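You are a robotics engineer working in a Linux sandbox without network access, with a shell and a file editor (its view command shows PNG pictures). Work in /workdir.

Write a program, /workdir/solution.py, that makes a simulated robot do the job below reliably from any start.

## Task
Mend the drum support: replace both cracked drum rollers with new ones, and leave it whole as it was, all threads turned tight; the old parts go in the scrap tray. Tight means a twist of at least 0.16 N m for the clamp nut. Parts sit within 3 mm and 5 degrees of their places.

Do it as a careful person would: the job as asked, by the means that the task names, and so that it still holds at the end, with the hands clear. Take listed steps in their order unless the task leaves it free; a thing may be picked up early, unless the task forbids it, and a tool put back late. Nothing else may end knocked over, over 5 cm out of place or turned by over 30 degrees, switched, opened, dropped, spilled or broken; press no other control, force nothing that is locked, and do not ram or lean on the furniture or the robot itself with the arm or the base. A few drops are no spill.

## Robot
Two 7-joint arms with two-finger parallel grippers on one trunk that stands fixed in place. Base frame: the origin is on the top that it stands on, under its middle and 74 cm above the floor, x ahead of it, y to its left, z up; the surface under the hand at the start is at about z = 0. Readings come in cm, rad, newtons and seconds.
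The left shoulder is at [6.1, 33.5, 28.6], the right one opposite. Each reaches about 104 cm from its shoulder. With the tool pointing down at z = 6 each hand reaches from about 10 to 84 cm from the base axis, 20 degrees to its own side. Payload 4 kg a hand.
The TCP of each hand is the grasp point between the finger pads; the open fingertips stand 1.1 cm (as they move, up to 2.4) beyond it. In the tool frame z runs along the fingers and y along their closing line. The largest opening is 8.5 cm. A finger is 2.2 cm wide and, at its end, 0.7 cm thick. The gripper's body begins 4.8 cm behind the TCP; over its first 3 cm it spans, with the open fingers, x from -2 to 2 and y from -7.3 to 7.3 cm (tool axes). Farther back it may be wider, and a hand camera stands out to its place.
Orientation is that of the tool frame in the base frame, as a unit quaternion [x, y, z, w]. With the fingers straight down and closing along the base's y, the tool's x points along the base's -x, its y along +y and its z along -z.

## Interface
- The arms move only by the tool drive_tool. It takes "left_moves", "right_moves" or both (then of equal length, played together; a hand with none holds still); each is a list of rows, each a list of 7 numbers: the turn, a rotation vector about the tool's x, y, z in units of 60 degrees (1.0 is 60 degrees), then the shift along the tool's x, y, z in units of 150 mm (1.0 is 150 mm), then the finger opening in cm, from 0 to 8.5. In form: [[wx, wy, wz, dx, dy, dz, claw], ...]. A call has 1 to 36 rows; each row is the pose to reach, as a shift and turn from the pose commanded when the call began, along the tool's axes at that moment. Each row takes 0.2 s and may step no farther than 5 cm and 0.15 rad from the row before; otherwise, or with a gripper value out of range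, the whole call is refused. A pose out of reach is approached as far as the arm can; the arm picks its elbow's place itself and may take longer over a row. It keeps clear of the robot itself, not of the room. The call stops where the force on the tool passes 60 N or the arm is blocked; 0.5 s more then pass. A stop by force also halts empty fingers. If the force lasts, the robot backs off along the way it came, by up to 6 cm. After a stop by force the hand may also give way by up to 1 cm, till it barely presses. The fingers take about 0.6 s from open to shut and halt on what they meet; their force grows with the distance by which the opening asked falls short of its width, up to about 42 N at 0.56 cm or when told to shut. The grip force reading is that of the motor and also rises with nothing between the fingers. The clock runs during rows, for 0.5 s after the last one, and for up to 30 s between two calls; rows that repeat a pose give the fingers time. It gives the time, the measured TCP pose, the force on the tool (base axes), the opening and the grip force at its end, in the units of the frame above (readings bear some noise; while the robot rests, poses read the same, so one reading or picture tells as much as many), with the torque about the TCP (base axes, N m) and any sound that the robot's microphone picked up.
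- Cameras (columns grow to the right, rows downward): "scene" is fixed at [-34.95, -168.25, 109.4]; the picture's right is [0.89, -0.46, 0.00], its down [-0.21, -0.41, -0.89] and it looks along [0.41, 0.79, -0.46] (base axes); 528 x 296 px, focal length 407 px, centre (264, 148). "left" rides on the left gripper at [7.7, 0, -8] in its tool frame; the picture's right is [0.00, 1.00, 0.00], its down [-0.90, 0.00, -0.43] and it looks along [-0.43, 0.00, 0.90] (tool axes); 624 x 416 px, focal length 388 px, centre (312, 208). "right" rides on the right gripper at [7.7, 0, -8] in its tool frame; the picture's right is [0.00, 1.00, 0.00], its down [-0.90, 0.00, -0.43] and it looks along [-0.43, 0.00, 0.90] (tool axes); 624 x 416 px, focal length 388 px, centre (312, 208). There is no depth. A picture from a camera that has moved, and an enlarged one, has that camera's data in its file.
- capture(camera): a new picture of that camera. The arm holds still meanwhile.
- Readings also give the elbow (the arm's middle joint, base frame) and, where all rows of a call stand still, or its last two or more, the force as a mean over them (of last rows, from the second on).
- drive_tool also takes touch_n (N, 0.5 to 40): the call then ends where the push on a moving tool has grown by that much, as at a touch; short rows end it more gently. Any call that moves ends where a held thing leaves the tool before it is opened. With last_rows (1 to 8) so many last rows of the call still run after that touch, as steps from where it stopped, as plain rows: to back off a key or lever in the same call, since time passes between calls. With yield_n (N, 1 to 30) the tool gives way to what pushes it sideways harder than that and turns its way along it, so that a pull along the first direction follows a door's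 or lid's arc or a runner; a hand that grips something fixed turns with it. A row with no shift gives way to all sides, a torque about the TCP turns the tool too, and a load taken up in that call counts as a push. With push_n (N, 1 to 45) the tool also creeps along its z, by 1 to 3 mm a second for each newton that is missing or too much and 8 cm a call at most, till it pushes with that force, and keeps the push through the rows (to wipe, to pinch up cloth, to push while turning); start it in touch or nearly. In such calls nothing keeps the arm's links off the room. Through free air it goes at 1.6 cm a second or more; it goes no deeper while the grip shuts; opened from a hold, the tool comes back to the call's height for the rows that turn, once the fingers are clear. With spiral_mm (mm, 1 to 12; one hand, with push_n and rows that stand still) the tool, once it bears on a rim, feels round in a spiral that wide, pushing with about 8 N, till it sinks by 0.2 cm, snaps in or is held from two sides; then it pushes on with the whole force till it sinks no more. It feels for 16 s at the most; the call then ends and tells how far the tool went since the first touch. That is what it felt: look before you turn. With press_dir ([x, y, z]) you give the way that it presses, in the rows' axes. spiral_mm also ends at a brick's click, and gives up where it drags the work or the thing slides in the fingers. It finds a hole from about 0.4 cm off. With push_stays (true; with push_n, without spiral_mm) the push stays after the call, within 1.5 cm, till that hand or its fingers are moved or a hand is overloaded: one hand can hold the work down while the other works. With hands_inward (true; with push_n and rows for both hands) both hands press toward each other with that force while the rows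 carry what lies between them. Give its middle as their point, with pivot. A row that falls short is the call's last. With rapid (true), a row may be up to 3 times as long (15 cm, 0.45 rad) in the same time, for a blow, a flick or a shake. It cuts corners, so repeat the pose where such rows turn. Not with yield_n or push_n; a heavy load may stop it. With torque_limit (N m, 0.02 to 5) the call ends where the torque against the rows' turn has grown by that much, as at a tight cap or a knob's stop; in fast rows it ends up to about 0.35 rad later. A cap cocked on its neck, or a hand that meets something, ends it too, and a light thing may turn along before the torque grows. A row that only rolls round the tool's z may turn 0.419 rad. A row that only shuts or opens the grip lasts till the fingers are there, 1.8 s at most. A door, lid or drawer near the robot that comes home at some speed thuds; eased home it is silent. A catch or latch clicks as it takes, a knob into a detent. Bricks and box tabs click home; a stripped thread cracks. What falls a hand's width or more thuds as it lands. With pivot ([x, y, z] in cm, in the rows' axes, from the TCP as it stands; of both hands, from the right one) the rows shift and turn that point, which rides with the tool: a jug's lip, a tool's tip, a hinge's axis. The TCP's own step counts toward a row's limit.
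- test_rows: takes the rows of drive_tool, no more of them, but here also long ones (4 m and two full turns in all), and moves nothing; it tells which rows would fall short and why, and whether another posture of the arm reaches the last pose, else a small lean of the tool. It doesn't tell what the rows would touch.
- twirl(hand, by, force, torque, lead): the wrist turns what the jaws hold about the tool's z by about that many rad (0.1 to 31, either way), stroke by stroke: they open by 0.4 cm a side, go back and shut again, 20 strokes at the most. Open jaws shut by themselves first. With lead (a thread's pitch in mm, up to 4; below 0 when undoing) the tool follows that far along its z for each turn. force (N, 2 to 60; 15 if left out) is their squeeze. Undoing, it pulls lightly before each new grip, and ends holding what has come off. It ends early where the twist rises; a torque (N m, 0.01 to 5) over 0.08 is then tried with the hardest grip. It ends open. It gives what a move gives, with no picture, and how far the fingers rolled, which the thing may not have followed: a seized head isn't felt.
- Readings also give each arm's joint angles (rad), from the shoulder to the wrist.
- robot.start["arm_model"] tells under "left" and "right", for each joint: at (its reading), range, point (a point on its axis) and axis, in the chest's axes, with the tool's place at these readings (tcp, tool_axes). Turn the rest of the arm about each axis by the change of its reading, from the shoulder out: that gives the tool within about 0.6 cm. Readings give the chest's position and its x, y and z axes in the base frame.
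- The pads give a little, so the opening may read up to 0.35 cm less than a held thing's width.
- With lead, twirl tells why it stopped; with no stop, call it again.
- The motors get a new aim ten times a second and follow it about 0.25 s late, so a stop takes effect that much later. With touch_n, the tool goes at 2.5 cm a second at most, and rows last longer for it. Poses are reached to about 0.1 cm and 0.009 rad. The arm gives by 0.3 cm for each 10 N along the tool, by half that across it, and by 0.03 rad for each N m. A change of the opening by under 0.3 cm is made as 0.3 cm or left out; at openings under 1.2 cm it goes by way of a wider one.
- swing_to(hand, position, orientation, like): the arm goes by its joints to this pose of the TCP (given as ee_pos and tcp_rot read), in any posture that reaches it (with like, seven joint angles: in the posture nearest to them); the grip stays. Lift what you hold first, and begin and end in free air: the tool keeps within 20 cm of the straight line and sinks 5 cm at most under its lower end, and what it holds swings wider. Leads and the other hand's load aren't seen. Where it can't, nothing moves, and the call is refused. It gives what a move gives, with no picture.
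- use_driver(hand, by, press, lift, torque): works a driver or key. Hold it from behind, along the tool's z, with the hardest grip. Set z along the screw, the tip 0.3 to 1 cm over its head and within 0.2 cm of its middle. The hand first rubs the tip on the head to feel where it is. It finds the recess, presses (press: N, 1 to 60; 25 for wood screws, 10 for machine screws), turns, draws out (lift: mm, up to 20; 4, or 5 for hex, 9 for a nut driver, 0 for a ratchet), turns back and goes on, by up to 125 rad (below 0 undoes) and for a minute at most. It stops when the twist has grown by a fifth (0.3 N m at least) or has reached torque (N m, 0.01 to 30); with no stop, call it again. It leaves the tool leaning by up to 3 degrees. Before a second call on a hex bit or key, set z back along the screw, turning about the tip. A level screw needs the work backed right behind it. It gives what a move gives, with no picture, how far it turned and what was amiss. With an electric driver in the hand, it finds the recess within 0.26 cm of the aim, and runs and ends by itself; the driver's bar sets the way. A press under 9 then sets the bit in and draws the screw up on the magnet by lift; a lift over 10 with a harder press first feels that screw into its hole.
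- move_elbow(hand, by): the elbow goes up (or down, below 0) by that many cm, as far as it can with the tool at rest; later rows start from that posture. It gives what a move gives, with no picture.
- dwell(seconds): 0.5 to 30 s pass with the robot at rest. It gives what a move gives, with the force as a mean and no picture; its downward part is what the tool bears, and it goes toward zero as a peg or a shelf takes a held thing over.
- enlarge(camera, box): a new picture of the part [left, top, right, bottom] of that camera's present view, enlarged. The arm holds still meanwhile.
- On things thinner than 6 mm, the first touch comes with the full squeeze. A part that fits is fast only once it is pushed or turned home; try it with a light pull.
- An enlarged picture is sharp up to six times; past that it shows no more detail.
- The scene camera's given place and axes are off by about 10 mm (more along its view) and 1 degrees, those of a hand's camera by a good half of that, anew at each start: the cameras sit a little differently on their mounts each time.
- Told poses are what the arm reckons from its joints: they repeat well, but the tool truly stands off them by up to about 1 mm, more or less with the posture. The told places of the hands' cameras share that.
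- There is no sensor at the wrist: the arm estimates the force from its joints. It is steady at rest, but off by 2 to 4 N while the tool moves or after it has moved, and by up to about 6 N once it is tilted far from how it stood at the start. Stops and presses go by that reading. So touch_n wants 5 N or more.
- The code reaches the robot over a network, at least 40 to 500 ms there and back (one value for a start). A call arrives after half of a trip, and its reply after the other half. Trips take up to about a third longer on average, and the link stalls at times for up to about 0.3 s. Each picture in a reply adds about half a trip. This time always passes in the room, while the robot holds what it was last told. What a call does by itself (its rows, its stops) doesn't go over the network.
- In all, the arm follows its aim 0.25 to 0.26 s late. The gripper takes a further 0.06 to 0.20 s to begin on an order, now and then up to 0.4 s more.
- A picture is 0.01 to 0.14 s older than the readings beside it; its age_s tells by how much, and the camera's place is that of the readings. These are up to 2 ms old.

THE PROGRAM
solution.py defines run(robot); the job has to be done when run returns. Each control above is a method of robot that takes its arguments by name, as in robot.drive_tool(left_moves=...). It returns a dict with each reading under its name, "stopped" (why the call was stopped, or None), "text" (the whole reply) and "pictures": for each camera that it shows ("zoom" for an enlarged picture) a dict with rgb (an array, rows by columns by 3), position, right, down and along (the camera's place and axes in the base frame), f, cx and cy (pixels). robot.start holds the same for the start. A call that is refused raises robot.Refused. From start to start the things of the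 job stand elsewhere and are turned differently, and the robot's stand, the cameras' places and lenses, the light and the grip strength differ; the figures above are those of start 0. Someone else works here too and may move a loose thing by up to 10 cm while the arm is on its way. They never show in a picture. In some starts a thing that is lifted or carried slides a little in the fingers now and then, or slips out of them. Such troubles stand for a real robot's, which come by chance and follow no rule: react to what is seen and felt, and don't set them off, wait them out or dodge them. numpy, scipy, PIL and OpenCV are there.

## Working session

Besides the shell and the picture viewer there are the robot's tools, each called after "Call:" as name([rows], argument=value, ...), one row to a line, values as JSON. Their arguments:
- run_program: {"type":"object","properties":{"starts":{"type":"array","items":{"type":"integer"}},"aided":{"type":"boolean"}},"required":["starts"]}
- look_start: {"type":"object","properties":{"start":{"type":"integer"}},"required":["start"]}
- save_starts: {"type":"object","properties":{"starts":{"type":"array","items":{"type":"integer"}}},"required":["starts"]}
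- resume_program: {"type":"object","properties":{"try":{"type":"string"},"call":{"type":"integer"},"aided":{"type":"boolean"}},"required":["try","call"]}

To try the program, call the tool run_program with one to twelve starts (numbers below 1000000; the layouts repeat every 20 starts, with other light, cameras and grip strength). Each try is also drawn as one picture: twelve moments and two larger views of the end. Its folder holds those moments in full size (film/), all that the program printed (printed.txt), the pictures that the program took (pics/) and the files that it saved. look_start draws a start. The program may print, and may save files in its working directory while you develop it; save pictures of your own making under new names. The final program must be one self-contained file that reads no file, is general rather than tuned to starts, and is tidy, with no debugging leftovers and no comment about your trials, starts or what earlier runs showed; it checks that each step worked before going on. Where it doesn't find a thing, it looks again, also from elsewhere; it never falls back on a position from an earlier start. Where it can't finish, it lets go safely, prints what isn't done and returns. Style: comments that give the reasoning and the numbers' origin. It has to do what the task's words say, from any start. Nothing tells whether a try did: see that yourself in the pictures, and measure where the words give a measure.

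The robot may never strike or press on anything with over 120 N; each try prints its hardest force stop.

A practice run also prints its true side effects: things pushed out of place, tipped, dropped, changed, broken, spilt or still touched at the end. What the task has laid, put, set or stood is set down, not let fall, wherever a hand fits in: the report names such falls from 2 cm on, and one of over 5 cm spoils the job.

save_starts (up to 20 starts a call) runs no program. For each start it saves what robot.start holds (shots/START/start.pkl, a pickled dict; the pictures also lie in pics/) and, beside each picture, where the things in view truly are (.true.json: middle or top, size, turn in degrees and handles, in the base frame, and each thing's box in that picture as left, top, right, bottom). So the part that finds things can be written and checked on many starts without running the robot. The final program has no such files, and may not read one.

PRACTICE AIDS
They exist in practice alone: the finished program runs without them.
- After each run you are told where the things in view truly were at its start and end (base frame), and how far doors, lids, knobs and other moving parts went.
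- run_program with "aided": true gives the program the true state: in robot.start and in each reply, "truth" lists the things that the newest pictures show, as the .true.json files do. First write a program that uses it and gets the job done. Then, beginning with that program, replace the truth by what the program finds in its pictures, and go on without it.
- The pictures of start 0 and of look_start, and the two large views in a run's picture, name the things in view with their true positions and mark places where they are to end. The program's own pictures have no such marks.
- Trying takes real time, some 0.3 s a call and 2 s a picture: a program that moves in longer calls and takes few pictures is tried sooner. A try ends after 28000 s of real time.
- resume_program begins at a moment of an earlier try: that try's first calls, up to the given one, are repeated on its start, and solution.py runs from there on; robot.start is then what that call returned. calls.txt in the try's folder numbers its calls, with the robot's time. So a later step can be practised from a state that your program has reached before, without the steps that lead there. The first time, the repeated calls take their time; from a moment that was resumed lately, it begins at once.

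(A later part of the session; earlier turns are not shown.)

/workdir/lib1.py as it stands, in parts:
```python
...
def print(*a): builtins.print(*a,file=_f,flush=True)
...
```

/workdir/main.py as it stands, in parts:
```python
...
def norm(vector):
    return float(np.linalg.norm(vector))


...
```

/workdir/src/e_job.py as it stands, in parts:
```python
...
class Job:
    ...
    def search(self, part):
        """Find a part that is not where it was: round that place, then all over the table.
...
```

Call:
run_program(starts=[47,59,50,61,62,63,66,69,71,74,78,70], aided=true)

```text
start 47: the program ran to its end; ended at 1603 s after 403 calls; force stops 0; side effects: none; picture: runs/043_start47/film.png
truly, at the start (base frame, cm): tie bar middle [35.4, 14.1, 8.6], turned -45.0 degrees; drum roller middle [30.8, 4.0, 1.5], turned -98.0 degrees; drum roller middle [13.3, 15.8, 1.5], turned 99.0 degrees; axle spacer middle [42.4, 7.1, 7.5], turned -45.0 degrees; clamp nut middle [28.3, 21.2, 9.9], turned -45.0 degrees; clamp nut middle [42.4, 7.1, 9.9], turned -45.0 degrees; cracked drum roller middle [28.3, 21.2, 5.3], turned -45.0 degrees; cracked drum roller middle [42.4, 7.1, 5.3], turned -45.0 degrees; scrap top [55.9, -6.4, 0.4], turned -45.0 degrees; leaflet middle [44.2, 37.3, 13.3], turned -48.0 degrees; scrap tray middle [55.9, -6.4, 1.5], turned -45.0 degrees
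truly, at the end (base frame, cm): tie bar middle [35.4, 14.0, 8.6], turned -45.0 degrees; drum roller middle [42.4, 7.1, 5.3], turned -117.0 degrees; axle spacer middle [28.2, 21.2, 7.5], turned -44.0 degrees; drum roller middle [28.3, 21.3, 5.3], turned 85.0 degrees; clamp nut middle [28.3, 21.2, 9.9], turned -9.0 degrees; clamp nut middle [42.4, 7.1, 9.9], turned 123.0 degrees; cracked drum roller middle [53.2, -9.5, 1.9], turned -176.0 degrees; cracked drum roller middle [58.8, -3.4, 1.9], turned -155.0 degrees; scrap top [55.9, -6.3, 0.4], turned -45.0 degrees; leaflet middle [44.2, 37.3, 13.3], turned -48.0 degrees; scrap tray middle [55.9, -6.3, 1.5], turned -45.0 degrees
inject clamp nut 1 from z 12.9 at 3
the clamp nut slipped out of the fingers; looking for it
inject cracked roller 0 from z 6.6 at 4
the cracked roller slipped out of the fingers; looking for it
inject cracked roller 0 from z 6.6 at 4.5
the cracked roller slipped out of the fingers; looking for it
inject spacer 1 from z 2.6 at 5
the spacer slipped out of the fingers; looking for it
Both rollers are replaced, the nuts are tight and the old rollers are in the tray.

start 59: the program ran to its end; ended at 1655 s after 410 calls; force stops 0; side effects: none; picture: runs/043_start59/film.png
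truly, at the start (base frame, cm): tie bar middle [60.0, 0.0, 8.6], turned -90.0 degrees; drum roller middle [57.3, 21.5, 1.5], turned -15.0 degrees; axle spacer middle [60.0, 10.0, 7.5], turned -90.0 degrees; drum roller middle [74.2, 28.3, 1.5], turned 177.0 degrees; axle spacer middle [60.0, -10.0, 7.5], turned -90.0 degrees; clamp nut middle [60.0, 10.0, 9.9], turned -90.0 degrees; clamp nut middle [60.0, -10.0, 9.9], turned -90.0 degrees; cracked drum roller middle [60.0, 10.0, 5.3], turned -90.0 degrees; cracked drum roller middle [60.0, -10.0, 5.3], turned -90.0 degrees; scrap top [60.0, -29.0, 0.4], turned -90.0 degrees; scrap tray middle [60.0, -29.0, 1.5], turned -90.0 degrees
truly, at the end (base frame, cm): tie bar middle [59.9, 0.0, 8.6], turned -90.0 degrees; drum roller middle [60.0, -9.9, 5.3], turned -71.0 degrees; drum roller middle [60.0, 10.0, 5.3], turned 158.0 degrees; axle spacer middle [60.0, -10.0, 7.5], turned -88.0 degrees; clamp nut middle [60.0, 10.0, 9.9], turned 90.0 degrees; clamp nut middle [60.0, -10.0, 9.9], turned -89.0 degrees; cracked drum roller middle [55.9, -28.7, 1.9], turned -113.0 degrees; cracked drum roller middle [64.1, -28.8, 1.9], turned -99.0 degrees; scrap top [60.2, -29.0, 0.4], turned -90.0 degrees; scrap tray middle [60.2, -29.0, 1.5], turned -90.0 degrees; leaflet middle [87.4, -12.2, 13.3], turned -94.0 degrees
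inject spacer 1 from z 9.4 at 4
the spacer slipped out of the fingers; looking for it
inject spacer 1 from z 9.4 at 4
the spacer slipped out of the fingers; looking for it
inject spacer 0 from z 2.6 at 5
the spacer slipped out of the fingers; looking for it
inject spacer 1 from z 2.7 at 5
the spacer slipped out of the fingers; looking for it
Both rollers are replaced, the nuts are tight and the old rollers are in the tray.

start 50: the program ran to its end; ended at 1845 s after 430 calls; force stops 0; side effects: none; picture: runs/043_start50/film.png
truly, at the start (base frame, cm): tie bar middle [35.4, 7.1, 8.6], turned -45.0 degrees; axle spacer middle [42.4, 0.0, 7.5], turned -45.0 degrees; clamp nut middle [42.4, 0.0, 9.9], turned -45.0 degrees; cracked drum roller middle [42.4, 0.0, 5.3], turned -45.0 degrees; scrap top [55.9, -13.4, 0.4], turned -45.0 degrees; scrap tray middle [55.9, -13.4, 1.5], turned -45.0 degrees; leaflet middle [55.3, 29.7, 13.3], turned -51.0 degrees
truly, at the end (base frame, cm): tie bar middle [35.3, 7.1, 8.6], turned -45.0 degrees; drum roller middle [42.4, 0.0, 5.3], turned -78.0 degrees; axle spacer middle [28.3, 14.2, 7.5], turned -48.0 degrees; drum roller middle [28.3, 14.2, 5.3], turned -176.0 degrees; axle spacer middle [42.4, 0.0, 7.5], turned -24.0 degrees; clamp nut middle [28.3, 14.1, 9.9], turned 14.0 degrees; clamp nut middle [42.4, 0.0, 9.9], turned 30.0 degrees; cracked drum roller middle [53.0, -16.2, 1.9], turned -175.0 degrees; cracked drum roller middle [59.1, -10.3, 1.9], turned -144.0 degrees; scrap top [55.9, -13.4, 0.4], turned -45.0 degrees; scrap tray middle [55.9, -13.4, 1.5], turned -45.0 degrees; leaflet middle [55.3, 29.7, 13.3], turned -51.0 degrees
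inject clamp nut 0 from z 13.4 at 4
the clamp nut slipped out of the fingers; looking for it
inject clamp nut 1 from z 13.2 at 4
the clamp nut slipped out of the fingers; looking for it
inject new roller 0 from z 2.8 at 4.5
the new roller slipped out of the fingers; looking for it
inject spacer 0 from z 2.6 at 3.5
the spacer slipped out of the fingers; looking for it
Both rollers are replaced, the nuts are tight and the old rollers are in the tray.

start 61: the program ran to its end; ended at 1704 s after 409 calls; force stops 0; side effects: none; picture: runs/043_start61/film.png
truly, at the start (base frame, cm): tie bar middle [55.0, -5.0, 8.6], turned -90.0 degrees; drum roller middle [69.4, 32.0, 1.5], turned 132.0 degrees; axle spacer middle [55.0, 5.0, 7.5], turned -90.0 degrees; drum roller middle [41.9, 39.0, 1.5], turned 94.0 degrees; axle spacer middle [55.0, -15.0, 7.5], turned -90.0 degrees; clamp nut middle [55.0, 5.0, 9.9], turned -90.0 degrees; clamp nut middle [55.0, -15.0, 9.9], turned -90.0 degrees; cracked drum roller middle [55.0, 5.0, 5.3], turned -90.0 degrees; cracked drum roller middle [55.0, -15.0, 5.3], turned -90.0 degrees; scrap top [55.0, -34.0, 0.4], turned -90.0 degrees; scrap tray middle [55.0, -34.0, 1.5], turned -90.0 degrees; leaflet middle [81.0, -0.8, 13.3], turned -71.0 degrees
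truly, at the end (base frame, cm): tie bar middle [55.1, -5.1, 8.6], turned -90.0 degrees; drum roller middle [55.0, -15.0, 5.3], turned 91.0 degrees; axle spacer middle [55.0, 5.0, 7.5], turned -119.0 degrees; drum roller middle [55.0, 5.0, 5.3], turned 54.0 degrees; axle spacer middle [55.0, -15.0, 7.5], turned -95.0 degrees; clamp nut middle [55.0, 5.0, 9.9], turned 84.0 degrees; clamp nut middle [55.0, -15.0, 9.9], turned -92.0 degrees; cracked drum roller middle [50.9, -34.0, 1.9], turned -108.0 degrees; cracked drum roller middle [59.3, -33.9, 1.9], turned -91.0 degrees; scrap top [55.0, -34.0, 0.4], turned -90.0 degrees; scrap tray middle [55.0, -34.0, 1.5], turned -90.0 degrees
inject spacer 0 from z 9.4 at 3.5
the spacer slipped out of the fingers; looking for it
inject cracked roller 1 from z 6.8 at 3.5
the cracked roller slipped out of the fingers; looking for it
inject tie bar None from z 2.5 at 5
the tie bar slipped out of the fingers; looking for it
inject tie bar None from z 2.5 at 3.5
the tie bar slipped out of the fingers; looking for it
Both rollers are replaced, the nuts are tight and the old rollers are in the tray.

start 62: the program ran to its end; ended at 1683 s after 428 calls; force stops 0; side effects: none; picture: runs/043_start62/film.png
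truly, at the start (base frame, cm): tie bar middle [55.0, -5.0, 8.6], turned -90.0 degrees; drum roller middle [59.2, 19.0, 1.5], turned -138.0 degrees; axle spacer middle [55.0, 5.0, 7.5], turned -90.0 degrees; drum roller middle [58.4, 36.7, 1.5], turned 14.0 degrees; axle spacer middle [55.0, -15.0, 7.5], turned -90.0 degrees; clamp nut middle [55.0, 5.0, 9.9], turned -90.0 degrees; clamp nut middle [55.0, -15.0, 9.9], turned -90.0 degrees; cracked drum roller middle [55.0, 5.0, 5.3], turned -90.0 degrees; cracked drum roller middle [55.0, -15.0, 5.3], turned -90.0 degrees; scrap top [55.0, -34.0, 0.4], turned -90.0 degrees; scrap tray middle [55.0, -34.0, 1.5], turned -90.0 degrees; leaflet middle [76.1, 0.8, 13.3], turned -89.0 degrees
truly, at the end (base frame, cm): tie bar middle [55.0, -5.0, 8.6], turned -90.0 degrees; drum roller middle [55.0, -15.0, 5.3], turned -167.0 degrees; axle spacer middle [55.1, 5.0, 7.5], turned -118.0 degrees; drum roller middle [55.1, 5.0, 5.3], turned -20.0 degrees; axle spacer middle [55.1, -15.0, 7.5], turned -44.0 degrees; clamp nut middle [55.0, 5.0, 9.9], turned 84.0 degrees; clamp nut middle [55.0, -15.0, 9.9], turned -92.0 degrees; cracked drum roller middle [51.0, -34.1, 1.9], turned -105.0 degrees; cracked drum roller middle [59.1, -34.1, 1.9], turned -91.0 degrees; scrap top [55.1, -34.0, 0.4], turned -90.0 degrees; scrap tray middle [55.1, -34.0, 1.5], turned -90.0 degrees; leaflet middle [76.1, 0.8, 13.3], turned -89.0 degrees
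inject spacer 0 from z 9.4 at 5
the spacer slipped out of the fingers; looking for it
inject cracked roller 0 from z 6.6 at 4
the cracked roller slipped out of the fingers; looking for it
inject cracked roller 1 from z 6.6 at 3
the cracked roller slipped out of the fingers; looking for it
inject spacer 0 from z 2.6 at 3
the spacer slipped out of the fingers; looking for it
Both rollers are replaced, the nuts are tight and the old rollers are in the tray.

start 63: the program ran to its end; ended at 1706 s after 404 calls; force stops 0; side effects: none; picture: runs/043_start63/film.png
truly, at the start (base frame, cm): tie bar middle [55.0, -5.0, 8.6], turned -90.0 degrees; drum roller middle [62.0, 32.8, 1.5], turned -92.0 degrees; axle spacer middle [55.0, 5.0, 7.5], turned -90.0 degrees; drum roller middle [51.6, 22.4, 1.5], turned 148.0 degrees; axle spacer middle [55.0, -15.0, 7.5], turned -90.0 degrees; clamp nut middle [55.0, 5.0, 9.9], turned -90.0 degrees; clamp nut middle [55.0, -15.0, 9.9], turned -90.0 degrees; cracked drum roller middle [55.0, 5.0, 5.3], turned -90.0 degrees; cracked drum roller middle [55.0, -15.0, 5.3], turned -90.0 degrees; scrap top [55.0, -34.0, 0.4], turned -90.0 degrees; scrap tray middle [55.0, -34.0, 1.5], turned -90.0 degrees; leaflet middle [83.6, -4.2, 13.3], turned -83.0 degrees
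truly, at the end (base frame, cm): tie bar middle [55.1, -4.9, 8.6], turned -90.0 degrees; drum roller middle [55.1, 5.0, 5.3], turned -121.0 degrees; axle spacer middle [55.1, 5.0, 7.5], turned -121.0 degrees; drum roller middle [55.1, -15.0, 5.3], turned 117.0 degrees; axle spacer middle [55.0, -14.9, 7.5], turned -92.0 degrees; clamp nut middle [55.0, 5.0, 9.9], turned 83.0 degrees; clamp nut middle [55.0, -15.0, 9.9], turned -92.0 degrees; cracked drum roller middle [50.8, -34.1, 1.9], turned -120.0 degrees; cracked drum roller middle [59.4, -33.9, 1.9], turned -95.0 degrees; scrap top [55.1, -34.0, 0.4], turned -90.0 degrees; scrap tray middle [55.1, -34.0, 1.5], turned -90.0 degrees
inject cracked roller 0 from z 6.6 at 4
the cracked roller slipped out of the fingers; looking for it
inject cracked roller 1 from z 6.6 at 3.5
the cracked roller slipped out of the fingers; looking for it
inject cracked roller 1 from z 6.6 at 4.5
the cracked roller slipped out of the fingers; looking for it
inject tie bar None from z 2.5 at 4.5
the tie bar slipped out of the fingers; looking for it
Both rollers are replaced, the nuts are tight and the old rollers are in the tray.

start 66: the program ran to its end; ended at 1820 s after 460 calls; force stops 0; side effects: none; picture: runs/043_start66/film.png
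truly, at the start (base frame, cm): tie bar middle [60.0, 0.0, 8.6], turned -90.0 degrees; drum roller middle [39.3, 14.9, 1.5], turned -175.0 degrees; axle spacer middle [60.0, 10.0, 7.5], turned -90.0 degrees; drum roller middle [74.4, 26.8, 1.5], turned 31.0 degrees; axle spacer middle [60.0, -10.0, 7.5], turned -90.0 degrees; clamp nut middle [60.0, 10.0, 9.9], turned -90.0 degrees; clamp nut middle [60.0, -10.0, 9.9], turned -90.0 degrees; cracked drum roller middle [60.0, 10.0, 5.3], turned -90.0 degrees; cracked drum roller middle [60.0, -10.0, 5.3], turned -90.0 degrees; scrap top [60.0, -29.0, 0.4], turned -90.0 degrees; scrap tray middle [60.0, -29.0, 1.5], turned -90.0 degrees
truly, at the end (base frame, cm): tie bar middle [60.0, 0.0, 8.6], turned -90.0 degrees; drum roller middle [60.1, -10.0, 5.3], turned 146.0 degrees; axle spacer middle [60.1, 10.0, 7.5], turned -112.0 degrees; drum roller middle [60.0, 10.0, 5.3], turned 13.0 degrees; axle spacer middle [60.1, -10.0, 7.5], turned 109.0 degrees; clamp nut middle [60.0, 10.0, 9.9], turned 11.0 degrees; clamp nut middle [60.0, -10.0, 9.9], turned -89.0 degrees; cracked drum roller middle [56.0, -29.0, 1.9], turned -115.0 degrees; cracked drum roller middle [64.0, -28.9, 1.9], turned -99.0 degrees; scrap top [60.2, -29.0, 0.4], turned -90.0 degrees; scrap tray middle [60.2, -29.0, 1.5], turned -90.0 degrees; leaflet middle [87.3, -7.0, 13.3], turned -74.0 degrees
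inject clamp nut 1 from z 13.0 at 3
the clamp nut slipped out of the fingers; looking for it
inject spacer 0 from z 2.6 at 4
the spacer slipped out of the fingers; looking for it
inject spacer 0 from z 2.8 at 3
the spacer slipped out of the fingers; looking for it
inject spacer 1 from z 2.6 at 5
the spacer slipped out of the fingers; looking for it
Both rollers are replaced, the nuts are tight and the old rollers are in the tray.

start 69: the program ran to its end; ended at 1810 s after 426 calls; force stops 0; side effects: none; picture: runs/043_start69/film.png
truly, at the start (base frame, cm): tie bar middle [55.0, -5.0, 8.6], turned -90.0 degrees; drum roller middle [58.8, 21.2, 1.5], turned -152.0 degrees; axle spacer middle [55.0, 5.0, 7.5], turned -90.0 degrees; drum roller middle [41.9, 22.3, 1.5], turned -71.0 degrees; axle spacer middle [55.0, -15.0, 7.5], turned -90.0 degrees; clamp nut middle [55.0, 5.0, 9.9], turned -90.0 degrees; clamp nut middle [55.0, -15.0, 9.9], turned -90.0 degrees; cracked drum roller middle [55.0, 5.0, 5.3], turned -90.0 degrees; cracked drum roller middle [55.0, -15.0, 5.3], turned -90.0 degrees; scrap top [55.0, -34.0, 0.4], turned -90.0 degrees; scrap tray middle [55.0, -34.0, 1.5], turned -90.0 degrees
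truly, at the end (base frame, cm): tie bar middle [55.1, -5.0, 8.6], turned -90.0 degrees; drum roller middle [55.0, -15.0, 5.3], turned 176.0 degrees; axle spacer middle [55.1, 5.0, 7.5], turned -115.0 degrees; drum roller middle [55.0, 5.1, 5.3], turned -87.0 degrees; axle spacer middle [55.0, -15.0, 7.5], turned -90.0 degrees; clamp nut middle [55.0, 5.0, 9.9], turned 68.0 degrees; clamp nut middle [55.0, -15.0, 9.9], turned -92.0 degrees; cracked drum roller middle [50.7, -34.0, 1.9], turned -104.0 degrees; cracked drum roller middle [59.2, -33.9, 1.9], turned -92.0 degrees; scrap top [55.0, -34.0, 0.4], turned -90.0 degrees; scrap tray middle [55.0, -34.0, 1.5], turned -90.0 degrees
inject clamp nut 1 from z 13.2 at 4
the clamp nut slipped out of the fingers; looking for it
inject spacer 1 from z 9.4 at 4.5
the spacer slipped out of the fingers; looking for it
inject spacer 0 from z 2.6 at 5
the spacer slipped out of the fingers; looking for it
inject spacer 1 from z 2.6 at 4
the spacer slipped out of the fingers; looking for it
Both rollers are replaced, the nuts are tight and the old rollers are in the tray.

start 71: the program ran to its end; ended at 1624 s after 408 calls; force stops 0; side effects: none; picture: runs/043_start71/film.png
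truly, at the start (base frame, cm): tie bar middle [60.0, 0.0, 8.6], turned -90.0 degrees; drum roller middle [68.8, 33.1, 1.5], turned -165.0 degrees; axle spacer middle [60.0, 10.0, 7.5], turned -90.0 degrees; drum roller middle [47.5, 17.9, 1.5], turned 177.0 degrees; axle spacer middle [60.0, -10.0, 7.5], turned -90.0 degrees; clamp nut middle [60.0, 10.0, 9.9], turned -90.0 degrees; clamp nut middle [60.0, -10.0, 9.9], turned -90.0 degrees; cracked drum roller middle [60.0, 10.0, 5.3], turned -90.0 degrees; cracked drum roller middle [60.0, -10.0, 5.3], turned -90.0 degrees; scrap top [60.0, -29.0, 0.4], turned -90.0 degrees; scrap tray middle [60.0, -29.0, 1.5], turned -90.0 degrees
truly, at the end (base frame, cm): tie bar middle [60.0, 0.0, 8.6], turned -90.0 degrees; drum roller middle [60.0, 10.0, 5.3], turned 172.0 degrees; axle spacer middle [59.9, 10.0, 7.5], turned -85.0 degrees; drum roller middle [60.1, -10.0, 5.3], turned 169.0 degrees; axle spacer middle [60.0, -10.0, 7.5], turned -89.0 degrees; clamp nut middle [60.0, 10.0, 9.9], turned 132.0 degrees; clamp nut middle [60.0, -10.0, 9.9], turned -89.0 degrees; cracked drum roller middle [55.8, -29.0, 1.9], turned -114.0 degrees; cracked drum roller middle [64.4, -28.8, 1.9], turned -100.0 degrees; scrap top [60.0, -29.0, 0.4], turned -90.0 degrees; scrap tray middle [60.0, -29.0, 1.5], turned -90.0 degrees; leaflet middle [84.9, 0.3, 13.3], turned -79.0 degrees
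inject spacer 1 from z 9.3 at 4.5
the spacer slipped out of the fingers; looking for it
inject tie bar None from z 2.5 at 3.5
the tie bar slipped out of the fingers; looking for it
inject tie bar None from z 2.5 at 5
the tie bar slipped out of the fingers; looking for it
inject tie bar None from z 2.5 at 4
the tie bar slipped out of the fingers; looking for it
Both rollers are replaced, the nuts are tight and the old rollers are in the tray.

start 74: the program ran to its end; ended at 1860 s after 452 calls; force stops 0; side effects: none; picture: runs/043_start74/film.png
truly, at the start (base frame, cm): tie bar middle [60.0, 0.0, 8.6], turned -90.0 degrees; drum roller middle [58.7, 25.5, 1.5], turned 87.0 degrees; axle spacer middle [60.0, 10.0, 7.5], turned -90.0 degrees; drum roller middle [51.4, 39.3, 1.5], turned -159.0 degrees; axle spacer middle [60.0, -10.0, 7.5], turned -90.0 degrees; clamp nut middle [60.0, 10.0, 9.9], turned -90.0 degrees; clamp nut middle [60.0, -10.0, 9.9], turned -90.0 degrees; cracked drum roller middle [60.0, 10.0, 5.3], turned -90.0 degrees; cracked drum roller middle [60.0, -10.0, 5.3], turned -90.0 degrees; scrap top [60.0, -29.0, 0.4], turned -90.0 degrees
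truly, at the end (base frame, cm): tie bar middle [60.0, 0.1, 8.6], turned -90.0 degrees; drum roller middle [60.0, -10.0, 5.3], turned 57.0 degrees; axle spacer middle [60.0, 10.0, 7.5], turned -91.0 degrees; drum roller middle [60.0, 9.9, 5.3], turned 175.0 degrees; axle spacer middle [60.1, -10.0, 7.5], turned -88.0 degrees; clamp nut middle [60.0, 10.0, 9.9], turned 89.0 degrees; clamp nut middle [60.0, -10.0, 9.9], turned -89.0 degrees; cracked drum roller middle [56.0, -29.0, 1.9], turned -110.0 degrees; cracked drum roller middle [64.3, -28.9, 1.9], turned -99.0 degrees; scrap top [60.1, -29.0, 0.4], turned -90.0 degrees; scrap tray middle [60.1, -29.0, 1.5], turned -90.0 degrees
inject cracked roller 1 from z 6.6 at 4.5
the cracked roller slipped out of the fingers; looking for it
inject new roller 0 from z 2.8 at 5
the new roller slipped out of the fingers; looking for it
inject spacer 0 from z 2.6 at 3
the spacer slipped out of the fingers; looking for it
inject spacer 0 from z 2.6 at 4
the spacer slipped out of the fingers; looking for it
the tie bar slipped out of the fingers; looking for it
Both rollers are replaced, the nuts are tight and the old rollers are in the tray.

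start 78: the program ran to its end; ended at 1729 s after 444 calls; force stops 0; side effects: none; picture: runs/043_start78/film.png
truly, at the start (base frame, cm): tie bar middle [60.0, -5.0, 8.6], turned -90.0 degrees; drum roller middle [65.2, 20.3, 1.5], turned -52.0 degrees; axle spacer middle [60.0, 5.0, 7.5], turned -90.0 degrees; drum roller middle [66.6, 34.0, 1.5], turned -166.0 degrees; axle spacer middle [60.0, -15.0, 7.5], turned -90.0 degrees; clamp nut middle [60.0, 5.0, 9.9], turned -90.0 degrees; clamp nut middle [60.0, -15.0, 9.9], turned -90.0 degrees; cracked drum roller middle [60.0, 5.0, 5.3], turned -90.0 degrees; cracked drum roller middle [60.0, -15.0, 5.3], turned -90.0 degrees; scrap top [60.0, -34.0, 0.4], turned -90.0 degrees; scrap tray middle [60.0, -34.0, 1.5], turned -90.0 degrees
truly, at the end (base frame, cm): tie bar middle [59.9, -4.9, 8.6], turned -90.0 degrees; drum roller middle [60.1, -15.0, 5.3], turned 8.0 degrees; axle spacer middle [60.0, 5.0, 7.5], turned -95.0 degrees; drum roller middle [60.1, 5.0, 5.3], turned 167.0 degrees; axle spacer middle [60.0, -15.0, 7.5], turned -96.0 degrees; clamp nut middle [60.0, 5.0, 9.9], turned 86.0 degrees; clamp nut middle [60.0, -15.0, 9.9], turned -93.0 degrees; cracked drum roller middle [56.0, -33.9, 1.9], turned -106.0 degrees; cracked drum roller middle [64.1, -33.9, 1.9], turned -89.0 degrees; scrap top [60.2, -34.0, 0.4], turned -90.0 degrees; scrap tray middle [60.2, -34.0, 1.5], turned -90.0 degrees; leaflet middle [84.7, -13.8, 13.3], turned -100.0 degrees
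inject spacer 0 from z 9.4 at 5
the spacer slipped out of the fingers; looking for it
inject new roller 0 from z 2.8 at 5
the new roller slipped out of the fingers; looking for it
inject new roller 0 from z 2.8 at 5
the new roller slipped out of the fingers; looking for it
inject new roller 1 from z 2.8 at 5
the new roller slipped out of the fingers; looking for it
Both rollers are replaced, the nuts are tight and the old rollers are in the tray.

start 70: the program ran to its end; ended at 1883 s after 484 calls; force stops 0; side effects: none; picture: runs/043_start70/film.png
truly, at the start (base frame, cm): tie bar middle [35.4, 7.1, 8.6], turned -45.0 degrees; drum roller middle [25.5, 0.7, 1.5], turned -58.0 degrees; axle spacer middle [42.4, 0.0, 7.5], turned -45.0 degrees; clamp nut middle [42.4, 0.0, 9.9], turned -45.0 degrees; cracked drum roller middle [28.3, 14.1, 5.3], turned -45.0 degrees; cracked drum roller middle [42.4, 0.0, 5.3], turned -45.0 degrees; scrap top [55.9, -13.4, 0.4], turned -45.0 degrees; leaflet middle [55.3, 29.6, 13.3], turned -51.0 degrees; scrap tray middle [55.9, -13.4, 1.5], turned -45.0 degrees
truly, at the end (base frame, cm): tie bar middle [35.3, 7.1, 8.6], turned -45.0 degrees; drum roller middle [42.5, 0.0, 5.3], turned -80.0 degrees; axle spacer middle [28.3, 14.2, 7.5], turned -49.0 degrees; drum roller middle [28.3, 14.2, 5.3], turned 156.0 degrees; axle spacer middle [42.5, 0.1, 7.5], turned -8.0 degrees; clamp nut middle [28.3, 14.1, 9.9], turned -48.0 degrees; clamp nut middle [42.4, 0.0, 9.9], turned 47.0 degrees; cracked drum roller middle [53.3, -16.2, 1.9], turned -173.0 degrees; cracked drum roller middle [59.0, -10.3, 1.9], turned -146.0 degrees; scrap top [56.0, -13.4, 0.4], turned -45.0 degrees; scrap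 tray middle [56.0, -13.4, 1.5], turned -45.0 degrees; leaflet middle [55.3, 29.6, 13.3], turned -51.0 degrees
inject clamp nut 0 from z 13.4 at 5
the clamp nut slipped out of the fingers; looking for it
the tie bar slipped out of the fingers; looking for it
inject spacer 1 from z 9.4 at 3
the spacer slipped out of the fingers; looking for it
inject cracked roller 1 from z 6.6 at 3.5
the cracked roller slipped out of the fingers; looking for it
inject new roller 0 from z 2.8 at 4.5
the new roller slipped out of the fingers; looking for it
Both rollers are replaced, the nuts are tight and the old rollers are in the tray.
```

```bash
cd /workdir; cat scan.py; python scan.py 043 | cut -c1-220 | head -70
```

```text
import sys,glob,re,numpy as np
for f in sorted(glob.glob(f'runs/{sys.argv[1]}*/log.txt')):
    L=open(f).read().split('\n');o=[];cur=''
    for i,l in enumerate(L):
        if l.startswith('> bring'):
            cur=re.sub(r'@.*\]','',l[9:]).replace('clamp ','').replace(' roller','').replace('tie barNone','bar');npick=0
        if '= hole_in_hand' in l:
            m=[x for x in L[i-3:i] if 'fit_rims' in x]
            if m:
                v=[float(x) for x in re.findall(r'-?\d+\.\d+',m[-1].split('V')[1])];d=np.hypot(v[4]-v[0],v[5]-v[1])
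                if d>.2 or v[7]<.85:o.append(f'{cur}:inhand{d:.2f}/{v[7]}')
        if 'spiral_mm' in l: o.append(f'{cur}:sp'+('' if 'sank' in l else '!'+l.split("stopped")[-1][20:70]))
        if 'RAISED' in l and 'RAISED' not in L[i-1]: o.append(f'{cur}:'+l.split('RAISED')[1][:60]+re.search(r' p (\[[^]]*\])',[x for x in L[:i] if ' p [' in x][-1]).group(1))
        if 'lies_ready' in l and 'False' in l: o.append(cur+':notready')
        if 'push_n' in l and 'spiral' not in l: o.append(cur+':push')
        if '= scrapped' in l: o.append('scr%d'%l.split('->')[1].count('['))
        if '> search' in l: o.append(cur+':search')
        if '= plan_pick' in l:
            npick+=1
            if npick==2:o.append(cur+':replan')
        if 'set_down' in l and 'False' in l:o.append(cur+':setdown-fail')
        if 'out of reach' in l or 'REFUSED' in l:o.append(cur+':short')
        if 'stopped' in l and not any(k in l for k in('come off','torque asked','spiral_mm','held thing left')): o.append(cur+':'+l.split('stopped')[1][:70])
        if re.search(r' V\d+ ',l) and '#' in l:
            for m in re.finditer(r'([a-z ]+)\[[^]]*\]t(\d+)',l):
                if int(m.group(2))>2:o.append(f'{cur}:{m.group(1).strip()} tilt{m.group(2)}')
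        m=re.search(r'proud.*-> (-?[\d.]+)',l)
        if m and abs(float(m.group(1)))>.17:o.append(f'{cur}:proud{m.group(1)}')
    print(f.split('/')[1],' | '.join(o))
043_start47 :short | nut0 aside:short | nut1 aside: Slipped('the clamp nut slipped out of the fingers') [28.36, 21.26, 18.37] | nut1 aside:search | nut1 aside:replan | cracked0 scrap: Slipped('the cracked roller slipped 
043_start50 :short | nut0 aside: Slipped('the clamp nut slipped out of the fingers') [42.46, 0.01, 19.74] | nut0 aside:search | nut0 aside:short | nut0 aside:replan | nut1 aside: Slipped('the clamp nut slipped out of the
043_start59 spacer1 aside: Slipped('the spacer slipped out of the fingers') [59.98, 10.06, 15.75] | spacer1 aside:search | spacer1 aside:replan | spacer1 aside:short | spacer1 aside: Slipped('the spacer slipped out of thTraceback (most recent call last):
  File "/workdir/scan.py", line 11, in <module>
    if d>.2 or v[7]<.85:o.append(f'{cur}:inhand{d:.2f}/{v[7]}')
                                                        ~^^^
IndexError: list index out of range
```

View /workdir/runs/043_start47/film.png

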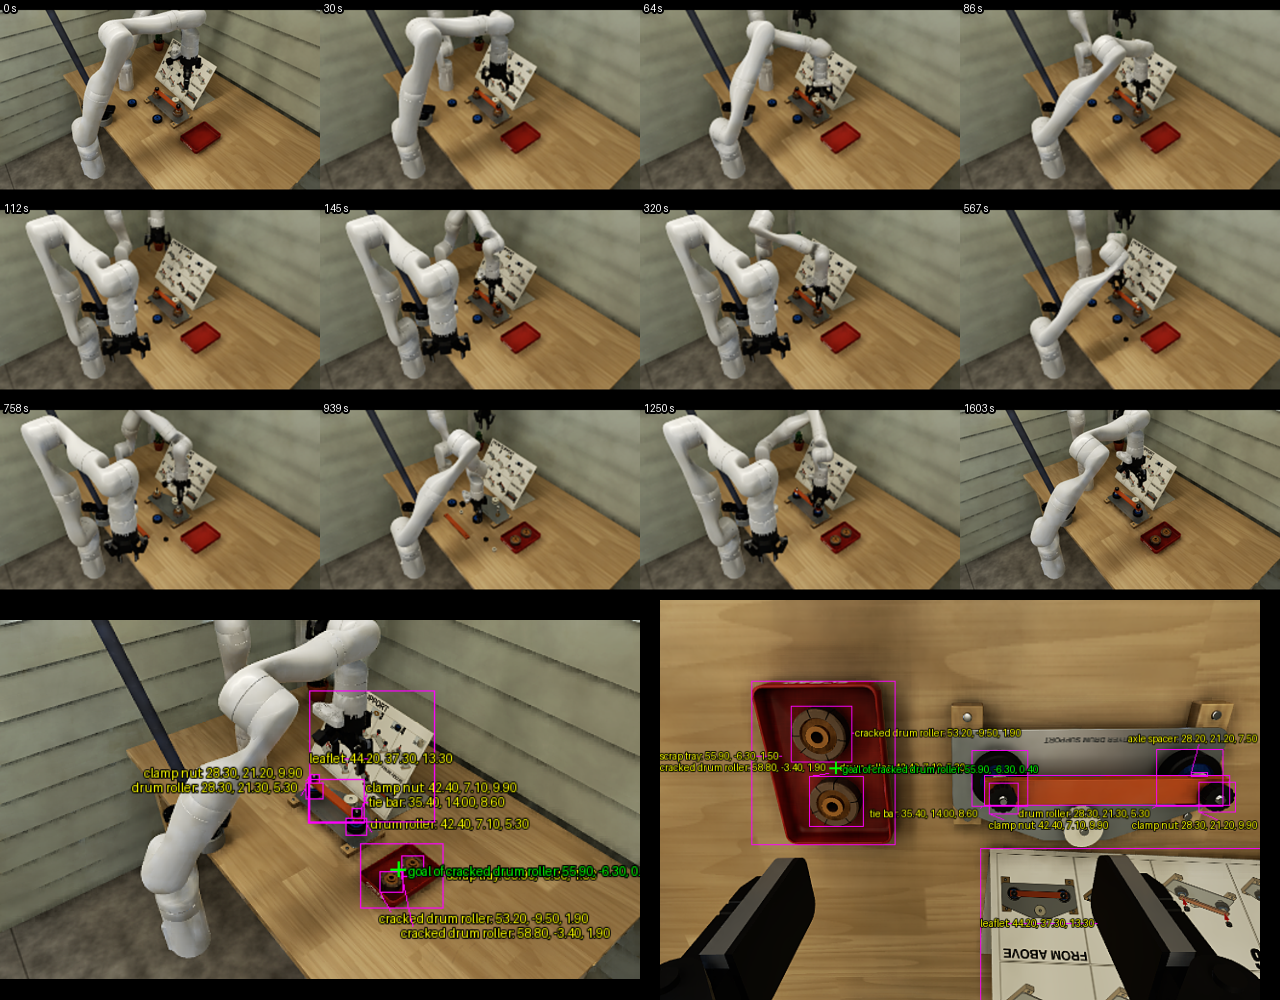

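```bash
cd /workdir; sed -i 's/if d>.2 or v\[7\]<.85:o.append(f.{cur}:inhand{d:.2f}\/{v\[7\]}.)/if v[-1]<.85:o.append(f"{cur}:inhand\/{v[-1]}")/; s/;d=np.hypot(v\[4\]-v\[0\],v\[5\]-v\[1\])//' scan.py
python scan.py 043 | python -c "
import sys,re
for l in sys.stdin:
    h,_,r=l.strip().partition(' ')
    print(h,' | '.join(x for x in r.split(' | ') if not re.search('Slipped|search|replan|short',x)))"
grep -h -i "crack[s ]\|thud\|sound\|click" runs/043*/log.txt | grep -v "cracked" | sed 's/.*\] \[/[/' | cut -c1-140 | sort | uniq -c | sort -rn | head; for r in runs/043*; do echo -n "$(grep -c 'torque asked' $r/log.txt) "; done; echo; grep -h "proud" runs/043*/log.txt | sed 's/.*-> //' | tr '\n' ' '; echo; grep -h "torque asked" runs/043*/log.txt | sed 's/.*\] \[/[/' | cut -c1-330 | head -3
python - <<'EOF'
import re,glob,numpy as np
for f in sorted(glob.glob('/workdir/runs/043*/log.txt')):
    F=[np.linalg.norm(eval(m)) for m in re.findall(r' F (\[[^]]*\])',open(f).read())]
    print(round(max(F),1),end=' ')
EOF
```

```text
043_start47 scr1 | scr2 | new1 fit:push | spacer1 fit:push | spacer1 fit:sp | bar fit:tie bar tilt3 | nut1 fit:push | scr2
043_start50 scr1 | scr2 | scr2
043_start59 scr0 | scr0 | scr2
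043_start61 scr1 | scr2 | new1 fit:push | spacer1 fit:push | spacer1 fit:sp!h_n': 10, 'spiral_mm': 4} t 1119.0 p [54.89, 5.09, | nut1 fit:push | nut1 fit:sp | scr2
043_start62 scr1 | scr2 | new1 fit:push | spacer0 fit:notready | nut1 fit:push | scr2
043_start63 scr1 | scr2 | new1 fit:push | bar fit:push | nut1 fit:push | nut1 fit:sp | scr2
043_start66 scr1 | scr2 | new0 fit:notready | new0 fit:push | new0 fit:sp | new1 fit:push | new1 fit:sp | spacer0 fit:spacer tilt180 | scr2
043_start69 scr1 | scr2 | new1 fit:notready | bar fit:push | scr2
043_start70 scr1 | scr2 | new0 fit:inhand/0.72 | new1 fit:notready | spacer1 fit:push | bar fit:push | bar fit:sp | scr2
043_start71 scr1 | scr2 | scr2
043_start74 scr1 | scr2 | new1 fit:notready | nut1 fit:push | nut1 fit:proud0.24 | scr2
043_start78 scr1 | scr2 | new0 fit:roller tilt180 | new0 fit:roller tilt180 | new0 fit:push | spacer0 fit:roller tilt180 | scr2
      1 ['heard: thud']
2 2 2 2 2 2 2 2 2 2 2 2 
-0.07 0.15 0.10 0.11 0.07 0.03 0.07 0.01 0.09 0.09 0.07 0.03 0.05 -0.04 0.07 0.08 0.02 0.10 0.06 0.15 0.10 0.24 0.01 -0.06 
['fingers rolled: 11.24', 'strokes: 6', 'stopped: the twist at the wrist rose to the torque asked for']
['fingers rolled: 7.191', 'strokes: 5', 'stopped: the twist at the wrist rose to the torque asked for']
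['fingers rolled: 8.098', 'strokes: 5', 'stopped: the twist at the wrist rose to the torque asked for']
12.1 4.3 4.2 12.3 11.8 9.6 11.6 6.4 12.3 3.8 11.1 5.4 
```

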